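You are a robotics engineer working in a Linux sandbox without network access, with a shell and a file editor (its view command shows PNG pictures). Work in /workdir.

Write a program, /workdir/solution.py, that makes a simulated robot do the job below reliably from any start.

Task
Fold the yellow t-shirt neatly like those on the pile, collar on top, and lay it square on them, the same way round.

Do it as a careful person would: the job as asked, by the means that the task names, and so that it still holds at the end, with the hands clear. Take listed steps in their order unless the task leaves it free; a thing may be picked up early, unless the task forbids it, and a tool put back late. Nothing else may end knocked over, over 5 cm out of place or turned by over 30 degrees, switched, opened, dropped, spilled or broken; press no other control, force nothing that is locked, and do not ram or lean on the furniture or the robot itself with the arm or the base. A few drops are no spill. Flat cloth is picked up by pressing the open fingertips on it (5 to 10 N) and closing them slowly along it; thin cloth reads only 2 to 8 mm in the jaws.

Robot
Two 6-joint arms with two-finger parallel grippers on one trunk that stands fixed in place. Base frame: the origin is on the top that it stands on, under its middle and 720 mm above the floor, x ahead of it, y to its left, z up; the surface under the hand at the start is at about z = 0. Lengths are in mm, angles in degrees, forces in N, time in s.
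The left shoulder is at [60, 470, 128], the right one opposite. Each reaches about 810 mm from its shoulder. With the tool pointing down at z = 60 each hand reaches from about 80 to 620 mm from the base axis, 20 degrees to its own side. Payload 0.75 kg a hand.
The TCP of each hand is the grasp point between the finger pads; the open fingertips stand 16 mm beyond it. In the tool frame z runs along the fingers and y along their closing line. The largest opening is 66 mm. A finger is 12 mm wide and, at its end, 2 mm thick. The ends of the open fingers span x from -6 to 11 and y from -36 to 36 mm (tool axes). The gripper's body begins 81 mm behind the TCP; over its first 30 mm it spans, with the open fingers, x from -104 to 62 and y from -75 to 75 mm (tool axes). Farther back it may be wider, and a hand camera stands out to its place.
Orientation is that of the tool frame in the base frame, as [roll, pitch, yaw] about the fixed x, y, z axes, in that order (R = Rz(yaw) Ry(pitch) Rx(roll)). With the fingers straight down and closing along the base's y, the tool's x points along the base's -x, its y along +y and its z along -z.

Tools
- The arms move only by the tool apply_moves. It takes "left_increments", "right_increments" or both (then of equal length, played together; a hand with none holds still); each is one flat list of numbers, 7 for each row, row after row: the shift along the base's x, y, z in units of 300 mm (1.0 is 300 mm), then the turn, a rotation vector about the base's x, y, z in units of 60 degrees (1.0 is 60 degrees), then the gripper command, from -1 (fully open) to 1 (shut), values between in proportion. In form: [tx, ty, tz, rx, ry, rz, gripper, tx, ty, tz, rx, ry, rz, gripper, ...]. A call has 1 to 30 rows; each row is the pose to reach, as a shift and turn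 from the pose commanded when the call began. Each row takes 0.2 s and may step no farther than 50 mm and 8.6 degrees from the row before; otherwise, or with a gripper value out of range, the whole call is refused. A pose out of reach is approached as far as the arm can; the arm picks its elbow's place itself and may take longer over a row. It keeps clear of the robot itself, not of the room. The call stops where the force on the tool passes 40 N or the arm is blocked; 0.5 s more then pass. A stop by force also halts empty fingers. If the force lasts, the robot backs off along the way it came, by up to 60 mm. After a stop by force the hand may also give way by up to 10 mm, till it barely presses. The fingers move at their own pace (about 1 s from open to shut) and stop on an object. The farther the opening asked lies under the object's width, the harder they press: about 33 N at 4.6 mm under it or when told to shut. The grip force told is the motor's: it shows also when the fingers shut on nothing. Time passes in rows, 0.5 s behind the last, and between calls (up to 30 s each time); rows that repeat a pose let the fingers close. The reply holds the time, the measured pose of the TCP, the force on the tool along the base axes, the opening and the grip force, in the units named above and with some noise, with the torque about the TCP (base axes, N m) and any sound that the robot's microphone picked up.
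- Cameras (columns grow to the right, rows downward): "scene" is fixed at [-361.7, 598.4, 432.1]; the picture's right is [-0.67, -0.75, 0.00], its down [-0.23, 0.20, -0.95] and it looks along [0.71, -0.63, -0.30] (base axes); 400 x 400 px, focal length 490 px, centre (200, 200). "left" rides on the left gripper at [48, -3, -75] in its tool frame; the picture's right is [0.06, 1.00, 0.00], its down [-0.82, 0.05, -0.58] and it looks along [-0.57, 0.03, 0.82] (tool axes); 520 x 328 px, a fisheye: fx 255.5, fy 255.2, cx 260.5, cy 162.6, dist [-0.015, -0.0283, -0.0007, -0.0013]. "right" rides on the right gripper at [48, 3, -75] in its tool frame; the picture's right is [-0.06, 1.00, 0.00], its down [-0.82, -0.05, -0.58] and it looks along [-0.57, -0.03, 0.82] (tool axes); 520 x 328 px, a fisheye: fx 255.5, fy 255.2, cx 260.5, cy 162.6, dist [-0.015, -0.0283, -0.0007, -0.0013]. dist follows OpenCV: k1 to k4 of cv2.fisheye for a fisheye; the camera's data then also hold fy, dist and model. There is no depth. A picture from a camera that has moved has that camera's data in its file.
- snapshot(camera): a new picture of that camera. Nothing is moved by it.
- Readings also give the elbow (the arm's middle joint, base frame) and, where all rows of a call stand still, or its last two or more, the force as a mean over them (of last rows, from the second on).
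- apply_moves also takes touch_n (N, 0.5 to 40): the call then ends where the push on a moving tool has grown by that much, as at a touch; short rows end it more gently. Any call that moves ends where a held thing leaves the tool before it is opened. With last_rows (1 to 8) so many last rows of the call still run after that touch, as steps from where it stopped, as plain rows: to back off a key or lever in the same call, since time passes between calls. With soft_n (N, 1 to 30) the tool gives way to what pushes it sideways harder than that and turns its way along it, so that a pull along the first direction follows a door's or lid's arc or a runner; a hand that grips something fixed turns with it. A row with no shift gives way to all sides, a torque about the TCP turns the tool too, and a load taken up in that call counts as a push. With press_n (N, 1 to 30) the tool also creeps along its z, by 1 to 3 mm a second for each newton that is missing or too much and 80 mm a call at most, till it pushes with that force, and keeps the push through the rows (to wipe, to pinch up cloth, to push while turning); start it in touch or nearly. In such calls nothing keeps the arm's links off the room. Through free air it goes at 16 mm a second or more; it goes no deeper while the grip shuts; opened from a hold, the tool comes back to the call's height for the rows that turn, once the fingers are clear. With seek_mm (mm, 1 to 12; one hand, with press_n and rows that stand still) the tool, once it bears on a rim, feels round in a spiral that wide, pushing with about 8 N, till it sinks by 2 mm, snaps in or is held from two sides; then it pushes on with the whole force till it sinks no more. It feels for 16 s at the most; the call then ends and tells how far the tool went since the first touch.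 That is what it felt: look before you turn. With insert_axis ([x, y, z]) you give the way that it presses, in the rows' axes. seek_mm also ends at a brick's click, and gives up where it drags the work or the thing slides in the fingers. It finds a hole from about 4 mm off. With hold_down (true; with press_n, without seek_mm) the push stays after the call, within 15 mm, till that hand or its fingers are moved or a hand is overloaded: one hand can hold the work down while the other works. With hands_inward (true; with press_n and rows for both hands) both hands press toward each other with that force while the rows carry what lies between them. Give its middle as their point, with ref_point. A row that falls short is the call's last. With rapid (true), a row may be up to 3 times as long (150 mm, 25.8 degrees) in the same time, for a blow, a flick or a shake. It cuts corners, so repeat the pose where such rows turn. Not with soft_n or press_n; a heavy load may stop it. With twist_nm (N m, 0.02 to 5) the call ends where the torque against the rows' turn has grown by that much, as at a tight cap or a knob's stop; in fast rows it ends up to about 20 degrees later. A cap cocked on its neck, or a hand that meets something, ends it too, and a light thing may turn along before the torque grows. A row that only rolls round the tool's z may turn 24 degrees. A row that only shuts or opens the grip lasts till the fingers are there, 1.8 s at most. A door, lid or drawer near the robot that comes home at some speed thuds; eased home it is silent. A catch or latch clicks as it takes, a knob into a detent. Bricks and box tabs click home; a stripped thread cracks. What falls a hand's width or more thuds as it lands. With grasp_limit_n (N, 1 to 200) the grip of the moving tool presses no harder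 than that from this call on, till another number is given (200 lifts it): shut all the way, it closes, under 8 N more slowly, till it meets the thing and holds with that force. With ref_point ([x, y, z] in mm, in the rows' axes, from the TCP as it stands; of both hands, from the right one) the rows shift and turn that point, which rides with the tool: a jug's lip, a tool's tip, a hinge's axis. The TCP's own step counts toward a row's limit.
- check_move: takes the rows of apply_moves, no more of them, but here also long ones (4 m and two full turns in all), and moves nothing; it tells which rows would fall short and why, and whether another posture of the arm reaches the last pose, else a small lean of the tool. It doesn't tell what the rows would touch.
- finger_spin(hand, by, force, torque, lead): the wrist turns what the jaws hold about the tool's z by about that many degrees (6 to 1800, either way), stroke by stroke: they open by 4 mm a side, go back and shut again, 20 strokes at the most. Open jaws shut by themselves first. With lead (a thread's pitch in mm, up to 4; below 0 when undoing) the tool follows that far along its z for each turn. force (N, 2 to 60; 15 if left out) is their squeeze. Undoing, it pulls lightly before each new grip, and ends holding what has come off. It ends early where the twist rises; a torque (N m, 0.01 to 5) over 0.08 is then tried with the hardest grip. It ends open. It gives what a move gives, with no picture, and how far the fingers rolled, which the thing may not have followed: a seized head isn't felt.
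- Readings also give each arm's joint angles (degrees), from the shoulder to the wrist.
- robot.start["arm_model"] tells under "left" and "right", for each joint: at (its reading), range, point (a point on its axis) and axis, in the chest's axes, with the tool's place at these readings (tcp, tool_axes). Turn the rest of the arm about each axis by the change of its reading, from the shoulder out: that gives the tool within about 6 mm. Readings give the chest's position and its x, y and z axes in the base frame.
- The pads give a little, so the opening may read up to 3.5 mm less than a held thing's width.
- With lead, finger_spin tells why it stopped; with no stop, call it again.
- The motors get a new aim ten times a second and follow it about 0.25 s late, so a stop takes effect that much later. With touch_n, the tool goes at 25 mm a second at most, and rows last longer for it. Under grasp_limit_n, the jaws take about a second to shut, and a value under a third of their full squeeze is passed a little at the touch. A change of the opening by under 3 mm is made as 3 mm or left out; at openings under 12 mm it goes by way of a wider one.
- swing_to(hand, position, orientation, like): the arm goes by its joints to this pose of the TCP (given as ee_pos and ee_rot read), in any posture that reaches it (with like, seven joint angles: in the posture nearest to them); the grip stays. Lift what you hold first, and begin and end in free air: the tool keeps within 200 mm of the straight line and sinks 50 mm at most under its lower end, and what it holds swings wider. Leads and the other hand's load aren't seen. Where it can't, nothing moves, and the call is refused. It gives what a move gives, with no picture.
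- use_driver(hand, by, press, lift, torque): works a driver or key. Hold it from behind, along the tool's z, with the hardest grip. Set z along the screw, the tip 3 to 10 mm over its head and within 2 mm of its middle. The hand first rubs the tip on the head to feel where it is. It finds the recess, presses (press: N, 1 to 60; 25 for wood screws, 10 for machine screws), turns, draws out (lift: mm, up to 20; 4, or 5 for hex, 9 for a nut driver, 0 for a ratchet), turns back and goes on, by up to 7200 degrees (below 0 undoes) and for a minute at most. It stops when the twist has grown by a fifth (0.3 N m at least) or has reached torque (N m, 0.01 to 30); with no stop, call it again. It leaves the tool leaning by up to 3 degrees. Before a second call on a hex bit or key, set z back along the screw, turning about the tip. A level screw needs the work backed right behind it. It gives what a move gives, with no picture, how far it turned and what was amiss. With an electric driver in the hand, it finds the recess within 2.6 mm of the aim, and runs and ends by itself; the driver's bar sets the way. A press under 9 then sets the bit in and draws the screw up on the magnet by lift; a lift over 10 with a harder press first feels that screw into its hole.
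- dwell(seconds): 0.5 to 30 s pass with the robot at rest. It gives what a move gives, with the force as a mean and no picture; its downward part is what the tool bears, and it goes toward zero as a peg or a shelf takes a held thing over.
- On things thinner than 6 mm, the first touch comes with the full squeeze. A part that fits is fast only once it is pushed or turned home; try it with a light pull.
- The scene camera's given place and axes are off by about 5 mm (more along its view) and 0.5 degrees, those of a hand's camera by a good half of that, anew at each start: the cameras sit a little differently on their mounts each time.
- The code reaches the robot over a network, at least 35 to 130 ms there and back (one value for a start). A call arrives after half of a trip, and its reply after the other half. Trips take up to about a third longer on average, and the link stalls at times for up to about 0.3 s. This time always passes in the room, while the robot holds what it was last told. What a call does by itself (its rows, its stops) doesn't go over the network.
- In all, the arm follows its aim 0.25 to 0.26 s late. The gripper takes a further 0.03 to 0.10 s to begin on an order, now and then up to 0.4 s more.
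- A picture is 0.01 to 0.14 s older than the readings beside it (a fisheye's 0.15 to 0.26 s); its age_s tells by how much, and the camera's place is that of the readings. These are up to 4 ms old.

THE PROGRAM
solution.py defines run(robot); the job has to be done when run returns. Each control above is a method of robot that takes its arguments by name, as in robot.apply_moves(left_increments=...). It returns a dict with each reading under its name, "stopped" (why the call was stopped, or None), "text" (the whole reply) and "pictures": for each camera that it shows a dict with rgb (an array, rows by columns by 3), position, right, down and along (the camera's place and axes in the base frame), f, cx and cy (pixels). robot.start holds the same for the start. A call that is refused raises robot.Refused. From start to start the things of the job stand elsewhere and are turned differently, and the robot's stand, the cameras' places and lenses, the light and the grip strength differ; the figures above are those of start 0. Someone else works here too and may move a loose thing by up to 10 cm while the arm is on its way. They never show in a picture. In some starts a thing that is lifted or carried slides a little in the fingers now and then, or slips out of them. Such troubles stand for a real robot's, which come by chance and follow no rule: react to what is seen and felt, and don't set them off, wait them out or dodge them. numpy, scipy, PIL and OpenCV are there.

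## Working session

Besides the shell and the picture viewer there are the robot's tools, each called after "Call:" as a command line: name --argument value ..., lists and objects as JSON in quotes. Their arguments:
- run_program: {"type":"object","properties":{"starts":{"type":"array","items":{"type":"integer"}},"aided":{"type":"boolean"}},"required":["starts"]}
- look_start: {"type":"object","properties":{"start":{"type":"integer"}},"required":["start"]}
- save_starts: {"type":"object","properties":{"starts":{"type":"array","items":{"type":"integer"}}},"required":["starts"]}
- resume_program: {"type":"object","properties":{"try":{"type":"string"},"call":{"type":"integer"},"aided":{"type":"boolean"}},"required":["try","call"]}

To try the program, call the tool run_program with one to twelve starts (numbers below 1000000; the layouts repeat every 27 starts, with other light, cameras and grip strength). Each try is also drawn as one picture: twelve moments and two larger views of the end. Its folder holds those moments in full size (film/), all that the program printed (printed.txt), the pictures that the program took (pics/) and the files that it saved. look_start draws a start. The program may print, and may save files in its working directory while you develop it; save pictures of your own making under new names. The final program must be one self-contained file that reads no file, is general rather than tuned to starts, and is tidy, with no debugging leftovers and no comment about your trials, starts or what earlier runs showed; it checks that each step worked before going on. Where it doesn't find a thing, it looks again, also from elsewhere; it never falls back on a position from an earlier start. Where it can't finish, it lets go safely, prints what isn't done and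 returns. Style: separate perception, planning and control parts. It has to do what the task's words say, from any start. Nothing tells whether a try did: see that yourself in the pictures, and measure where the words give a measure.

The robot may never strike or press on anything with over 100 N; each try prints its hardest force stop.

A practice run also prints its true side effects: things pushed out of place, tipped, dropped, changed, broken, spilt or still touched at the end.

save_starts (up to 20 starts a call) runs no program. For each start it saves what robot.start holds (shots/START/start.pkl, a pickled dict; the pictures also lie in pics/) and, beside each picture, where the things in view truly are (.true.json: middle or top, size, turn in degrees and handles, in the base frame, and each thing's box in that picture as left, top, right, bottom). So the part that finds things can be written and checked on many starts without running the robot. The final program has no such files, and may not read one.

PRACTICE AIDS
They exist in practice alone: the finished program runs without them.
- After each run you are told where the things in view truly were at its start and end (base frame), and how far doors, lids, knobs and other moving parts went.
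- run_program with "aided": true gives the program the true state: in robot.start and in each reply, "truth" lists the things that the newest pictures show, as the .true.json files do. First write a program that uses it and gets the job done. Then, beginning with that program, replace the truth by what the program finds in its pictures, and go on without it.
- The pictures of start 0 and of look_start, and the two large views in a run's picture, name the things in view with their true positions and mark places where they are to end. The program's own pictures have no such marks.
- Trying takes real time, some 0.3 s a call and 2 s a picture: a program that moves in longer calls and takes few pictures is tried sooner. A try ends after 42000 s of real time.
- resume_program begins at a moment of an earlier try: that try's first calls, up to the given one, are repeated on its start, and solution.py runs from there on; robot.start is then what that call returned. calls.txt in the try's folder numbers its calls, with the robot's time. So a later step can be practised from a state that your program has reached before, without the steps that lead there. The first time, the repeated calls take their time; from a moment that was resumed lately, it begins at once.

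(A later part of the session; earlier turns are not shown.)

Call:
run_program --starts '[28,29,31,35,37,38,40,41,42,43,48,49]' --aided true

```text
start 28: the program ran to its end; ended at 778 s after 592 calls; force stops 0; side effects: none; picture: runs/028_start28/film.png
truly, at the start (base frame, mm): yellow t-shirt middle [163.0, 173.0, 22.0], its own corners (two of the hem, then the upper outer ends) [[120.0, 137.0, 3.0], [166.0, 179.0, 2.0], [211.0, 121.0, 1.0], [92.0, 273.0, 2.0]], the middle of its top edge [199.0, 218.0, 2.0], 22% lying open; folded t-shirt middle [124.0, -203.0, 31.0], turned -59.0 degrees; folded t-shirt middle [127.0, -214.0, 10.0], turned -62.0 degrees
truly, at the end (base frame, mm): yellow t-shirt middle [424.0, 134.0, 17.0], its own corners (two of the hem, then the upper outer ends) [[447.0, 131.0, 40.0], [565.0, 331.0, 3.0], [506.0, 91.0, 1.0], [272.0, -20.0, 2.0]], the middle of its top edge [356.0, 105.0, 2.0], 37% lying open; folded t-shirt middle [124.0, -203.0, 31.0], turned -59.0 degrees; folded t-shirt middle [127.0, -214.0, 10.0], turned -62.0 degrees
truly, parts that move: spice box left lid wing turns from 90 (shut) to 0 (open) degrees: 0 at the start, 0 to 0 on the way, 0 at the end; spice box left back ear turns from 90 (shut) to 0 (open) degrees: 0 at the start, 0 to 0 on the way, 0 at the end; spice box left side turns from 90 (shut) to 0 (open) degrees: -0 at the start, -0 to -0 on the way, -0 at the end

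start 29: the program ran to its end; ended at 748 s after 569 calls; force stops 0; side effects: none; picture: runs/028_start29/film.png
truly, at the start (base frame, mm): yellow t-shirt middle [189.0, 171.0, 22.0], its own corners (two of the hem, then the upper outer ends) [[139.0, 146.0, 3.0], [193.0, 177.0, 2.0], [224.0, 110.0, 1.0], [141.0, 284.0, 1.0]], the middle of its top edge [234.0, 207.0, 2.0], 22% lying open; folded t-shirt middle [171.0, -217.0, 31.0], turned -104.0 degrees; folded t-shirt middle [167.0, -226.0, 10.0], turned -106.0 degrees
truly, at the end (base frame, mm): yellow t-shirt middle [506.0, 80.0, 10.0], its own corners (two of the hem, then the upper outer ends) [[301.0, -37.0, 11.0], [444.0, 158.0, 1.0], [579.0, 210.0, 36.0], [596.0, -131.0, 1.0]], the middle of its top edge [452.0, 78.0, 15.0], 45% lying open; folded t-shirt middle [164.0, -222.0, 31.0], turned -104.0 degrees

start 31: the program ran to its end; ended at 670 s after 559 calls; force stops 0; side effects: none; picture: runs/028_start31/film.png
truly, at the start (base frame, mm): yellow t-shirt middle [167.0, -18.0, 22.0], its own corners (two of the hem, then the upper outer ends) [[121.0, -49.0, 3.0], [171.0, -11.0, 2.0], [210.0, -74.0, 1.0], [105.0, 88.0, 2.0]], the middle of its top edge [207.0, 24.0, 2.0], 22% lying open; folded t-shirt middle [136.0, -240.0, 31.0], turned -89.0 degrees; folded t-shirt middle [135.0, -249.0, 10.0], turned -91.0 degrees
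truly, at the end (base frame, mm): yellow t-shirt middle [129.0, -233.0, 59.0], its own corners (two of the hem, then the upper outer ends) [[177.0, -189.0, 51.0], [212.0, -283.0, 55.0], [154.0, -250.0, 48.0], [109.0, -184.0, 55.0]], the middle of its top edge [229.0, -221.0, 46.0], 25% lying open; folded t-shirt middle [138.0, -237.0, 31.0], turned -88.0 degrees; folded t-shirt middle [137.0, -245.0, 10.0], turned -90.0 degrees

start 35: the program ran to its end; ended at 694 s after 538 calls; force stops 0; side effects: none; picture: runs/028_start35/film.png
truly, at the start (base frame, mm): yellow t-shirt middle [186.0, 27.0, 22.0], its own corners (two of the hem, then the upper outer ends) [[130.0, 24.0, 3.0], [192.0, 31.0, 2.0], [194.0, -43.0, 1.0], [187.0, 150.0, 2.0]], the middle of its top edge [241.0, 42.0, 2.0], 22% lying open; folded t-shirt middle [153.0, -246.0, 31.0], turned -89.0 degrees; folded t-shirt middle [152.0, -255.0, 10.0], turned -92.0 degrees
truly, at the end (base frame, mm): yellow t-shirt middle [475.0, 89.0, 8.0], its own corners (two of the hem, then the upper outer ends) [[332.0, -96.0, 4.0], [593.0, -133.0, 1.0], [442.0, 162.0, 1.0], [307.0, 231.0, 1.0]], the middle of its top edge [564.0, 266.0, 5.0], 66% lying open

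start 37: the program ran to its end; ended at 698 s after 514 calls; force stops 0; side effects: none; picture: runs/028_start37/film.png
truly, at the start (base frame, mm): yellow t-shirt middle [192.0, 25.0, 22.0], its own corners (two of the hem, then the upper outer ends) [[137.0, 24.0, 3.0], [199.0, 29.0, 2.0], [198.0, -45.0, 1.0], [199.0, 148.0, 2.0]], the middle of its top edge [249.0, 38.0, 2.0], 22% lying open; folded t-shirt middle [78.0, -207.0, 31.0], turned -73.0 degrees; folded t-shirt middle [80.0, -211.0, 10.0], turned -75.0 degrees
truly, at the end (base frame, mm): yellow t-shirt middle [371.0, 109.0, 4.0], its own corners (two of the hem, then the upper outer ends) [[345.0, -148.0, 12.0], [578.0, -17.0, 15.0], [524.0, 308.0, 9.0], [109.0, 103.0, 5.0]], the middle of its top edge [288.0, 286.0, 2.0], 97% lying open

start 38: the program ran to its end; ended at 699 s after 543 calls; force stops 0; side effects: none; picture: runs/028_start38/film.png
truly, at the start (base frame, mm): yellow t-shirt middle [160.0, 116.0, 22.0], its own corners (two of the hem, then the upper outer ends) [[123.0, 74.0, 3.0], [161.0, 123.0, 2.0], [215.0, 73.0, 1.0], [73.0, 203.0, 2.0]], the middle of its top edge [187.0, 167.0, 2.0], 22% lying open; folded t-shirt middle [122.0, -217.0, 31.0], turned -70.0 degrees; folded t-shirt middle [124.0, -223.0, 10.0], turned -72.0 degrees
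truly, at the end (base frame, mm): yellow t-shirt middle [425.0, 195.0, 17.0], its own corners (two of the hem, then the upper outer ends) [[256.0, 95.0, 2.0], [348.0, 26.0, 5.0], [538.0, 254.0, 1.0], [381.0, 200.0, 7.0]], the middle of its top edge [543.0, 335.0, 2.0], 35% lying open; folded t-shirt middle [122.0, -217.0, 31.0], turned -70.0 degrees; folded t-shirt middle [124.0, -223.0, 10.0], turned -72.0 degrees
truly, parts that move: spice box lid flap turns from 90 (shut) to 0 (open) degrees: 0 at the start, 0 to 0 on the way, 0 at the end; spice box lid turns from 90 (shut) to 0 (open) degrees: 0 at the start, 0 to 0 on the way, 0 at the end; spice box left lid wing turns from 90 (shut) to 0 (open) degrees: 0 at the start, 0 to 0 on the way, 0 at the end; spice box back wall turns from 90 (shut) to 0 (open) degrees: -0 at the start, -0 to -0 on the way, -0 at the end; spice box left back ear turns from 90 (shut) to 0 (open) degrees: 0 at the start, 0 to 0 on the way, 0 at the end

start 40: the program ran to its end; ended at 693 s after 563 calls; force stops 0; side effects: none; picture: runs/028_start40/film.png
truly, at the start (base frame, mm): yellow t-shirt middle [209.0, 184.0, 22.0], its own corners (two of the hem, then the upper outer ends) [[162.0, 154.0, 3.0], [212.0, 190.0, 2.0], [250.0, 127.0, 1.0], [149.0, 292.0, 2.0]], the middle of its top edge [250.0, 225.0, 2.0], 22% lying open; folded t-shirt middle [114.0, -205.0, 31.0], turned -105.0 degrees; folded t-shirt middle [110.0, -213.0, 10.0], turned -108.0 degrees
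truly, at the end (base frame, mm): yellow t-shirt middle [102.0, -201.0, 58.0], its own corners (two of the hem, then the upper outer ends) [[179.0, -178.0, 46.0], [175.0, -276.0, 45.0], [96.0, -206.0, 52.0], [75.0, -177.0, 48.0]], the middle of its top edge [229.0, -213.0, 43.0], 28% lying open; folded t-shirt middle [114.0, -205.0, 31.0], turned -105.0 degrees; folded t-shirt middle [110.0, -213.0, 10.0], turned -108.0 degrees
truly, parts that move: spice box left lid wing turns from 90 (shut) to 0 (open) degrees: 0 at the start, 0 to 0 on the way, 0 at the end; spice box back wall turns from 90 (shut) to 0 (open) degrees: -0 at the start, -0 to -0 on the way, -0 at the end; spice box left back ear turns from 90 (shut) to 0 (open) degrees: 0 at the start, 0 to 0 on the way, 0 at the end; spice box left side turns from 90 (shut) to 0 (open) degrees: -0 at the start, -0 to -0 on the way, -0 at the end

start 41: the program ran to its end; ended at 806 s after 542 calls; force stops 0; side effects: none; picture: runs/028_start41/film.png
truly, at the start (base frame, mm): yellow t-shirt middle [41.0, 182.0, 22.0], its own corners (two of the hem, then the upper outer ends) [[-14.0, 182.0, 3.0], [48.0, 186.0, 2.0], [46.0, 112.0, 1.0], [49.0, 305.0, 2.0]], the middle of its top edge [98.0, 195.0, 2.0], 22% lying open
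truly, at the end (base frame, mm): yellow t-shirt middle [336.0, 176.0, 9.0], its own corners (two of the hem, then the upper outer ends) [[156.0, 39.0, 1.0], [282.0, 157.0, 4.0], [454.0, 421.0, 7.0], [281.0, 29.0, 1.0]], the middle of its top edge [361.0, 268.0, 2.0], 45% lying open
truly, parts that move: spice box lid flap turns from 90 (shut) to 0 (open) degrees: 0 at the start, 0 to 0 on the way, 0 at the end; spice box lid turns from 90 (shut) to 0 (open) degrees: 0 at the start, 0 to 0 on the way, 0 at the end; spice box left lid wing turns from 90 (shut) to 0 (open) degrees: 0 at the start, 0 to 0 on the way, 0 at the end; spice box back wall turns from 90 (shut) to 0 (open) degrees: -0 at the start, -0 to -0 on the way, -0 at the end; spice box left back ear turns from 90 (shut) to 0 (open) degrees: 0 at the start, 0 to 0 on the way, 0 at the end; spice box front wall turns from 90 (shut) to 0 (open) degrees: -0 at the start, -0 to -0 on the way, -0 at the end

start 42: the program ran to its end; ended at 752 s after 585 calls; force stops 0; side effects: none; picture: runs/028_start42/film.png
truly, at the start (base frame, mm): yellow t-shirt middle [131.0, 149.0, 22.0], its own corners (two of the hem, then the upper outer ends) [[76.0, 139.0, 3.0], [137.0, 153.0, 2.0], [148.0, 80.0, 1.0], [117.0, 271.0, 2.0]], the middle of its top edge [184.0, 171.0, 2.0], 22% lying open; folded t-shirt middle [180.0, -246.0, 31.0], turned -101.0 degrees; folded t-shirt middle [177.0, -257.0, 10.0], turned -104.0 degrees
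truly, at the end (base frame, mm): yellow t-shirt middle [470.0, 68.0, 9.0], its own corners (two of the hem, then the upper outer ends) [[598.0, 304.0, 2.0], [412.0, 121.0, 2.0], [600.0, -154.0, 1.0], [270.0, 172.0, 1.0]], the middle of its top edge [381.0, -59.0, 2.0], 60% lying open; folded t-shirt middle [181.0, -244.0, 31.0], turned -101.0 degrees

start 43: the program ran to its end; ended at 644 s after 540 calls; force stops 0; side effects: none; picture: runs/028_start43/film.png
truly, at the start (base frame, mm): yellow t-shirt middle [203.0, 34.0, 22.0], its own corners (two of the hem, then the upper outer ends) [[165.0, -6.0, 3.0], [205.0, 41.0, 2.0], [257.0, -11.0, 1.0], [120.0, 125.0, 2.0]], the middle of its top edge [233.0, 84.0, 2.0], 22% lying open; folded t-shirt middle [161.0, -203.0, 31.0], turned -85.0 degrees; folded t-shirt middle [163.0, -209.0, 10.0], turned -88.0 degrees
truly, at the end (base frame, mm): yellow t-shirt middle [150.0, -197.0, 58.0], its own corners (two of the hem, then the upper outer ends) [[214.0, -150.0, 46.0], [227.0, -231.0, 52.0], [157.0, -197.0, 55.0], [103.0, -202.0, 56.0]], the middle of its top edge [258.0, -181.0, 49.0], 25% lying open; folded t-shirt middle [164.0, -202.0, 31.0], turned -85.0 degrees; folded t-shirt middle [166.0, -208.0, 10.0], turned -88.0 degrees
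truly, parts that move: spice box left lid wing turns from 90 (shut) to 0 (open) degrees: 0 at the start, 0 to 0 on the way, 0 at the end

start 48: the program ran to its end; ended at 746 s after 566 calls; force stops 0; side effects: none; picture: runs/028_start48/film.png
truly, at the start (base frame, mm): yellow t-shirt middle [47.0, 195.0, 22.0], its own corners (two of the hem, then the upper outer ends) [[-3.0, 171.0, 3.0], [51.0, 201.0, 2.0], [81.0, 133.0, 1.0], [1.0, 309.0, 2.0]], the middle of its top edge [92.0, 231.0, 2.0], 22% lying open; folded t-shirt middle [53.0, -247.0, 31.0], turned -97.0 degrees
truly, at the end (base frame, mm): yellow t-shirt middle [42.0, -239.0, 58.0], its own corners (two of the hem, then the upper outer ends) [[137.0, -210.0, 46.0], [91.0, -315.0, 59.0], [83.0, -259.0, 46.0], [-4.0, -239.0, 58.0]], the middle of its top edge [164.0, -245.0, 43.0], 28% lying open; folded t-shirt middle [54.0, -245.0, 31.0], turned -97.0 degrees; folded t-shirt middle [52.0, -259.0, 10.0], turned -100.0 degrees

start 49: the program ran to its end; ended at 679 s after 501 calls; force stops 0; side effects: none; picture: runs/028_start49/film.png
truly, at the start (base frame, mm): yellow t-shirt middle [108.0, 158.0, 22.0], its own corners (two of the hem, then the upper outer ends) [[61.0, 128.0, 3.0], [111.0, 164.0, 2.0], [149.0, 101.0, 1.0], [49.0, 266.0, 1.0]], the middle of its top edge [149.0, 199.0, 2.0], 22% lying open; folded t-shirt middle [70.0, -258.0, 31.0], turned -99.0 degrees; folded t-shirt middle [67.0, -271.0, 10.0], turned -101.0 degrees
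truly, at the end (base frame, mm): yellow t-shirt middle [419.0, 179.0, 14.0], its own corners (two of the hem, then the upper outer ends) [[218.0, 38.0, 2.0], [371.0, 48.0, 2.0], [516.0, 264.0, 1.0], [359.0, 178.0, 1.0]], the middle of its top edge [511.0, 332.0, 12.0], 37% lying open
truly, parts that move: spice box lid flap turns from 90 (shut) to 0 (open) degrees: 0 at the start, 0 to 0 on the way, 0 at the end; spice box lid turns from 90 (shut) to 0 (open) degrees: 0 at the start, 0 to 0 on the way, 0 at the end; spice box left lid wing turns from 90 (shut) to 0 (open) degrees: 0 at the start, 0 to 0 on the way, 0 at the end; spice box back wall turns from 90 (shut) to 0 (open) degrees: -0 at the start, -0 to -0 on the way, -0 at the end; spice box left back ear turns from 90 (shut) to 0 (open) degrees: 0 at the start, 0 to 0 on the way, 0 at the end; spice box left side turns from 90 (shut) to 0 (open) degrees: -0 at the start, -0 to -0 on the way, -0 at the end
```

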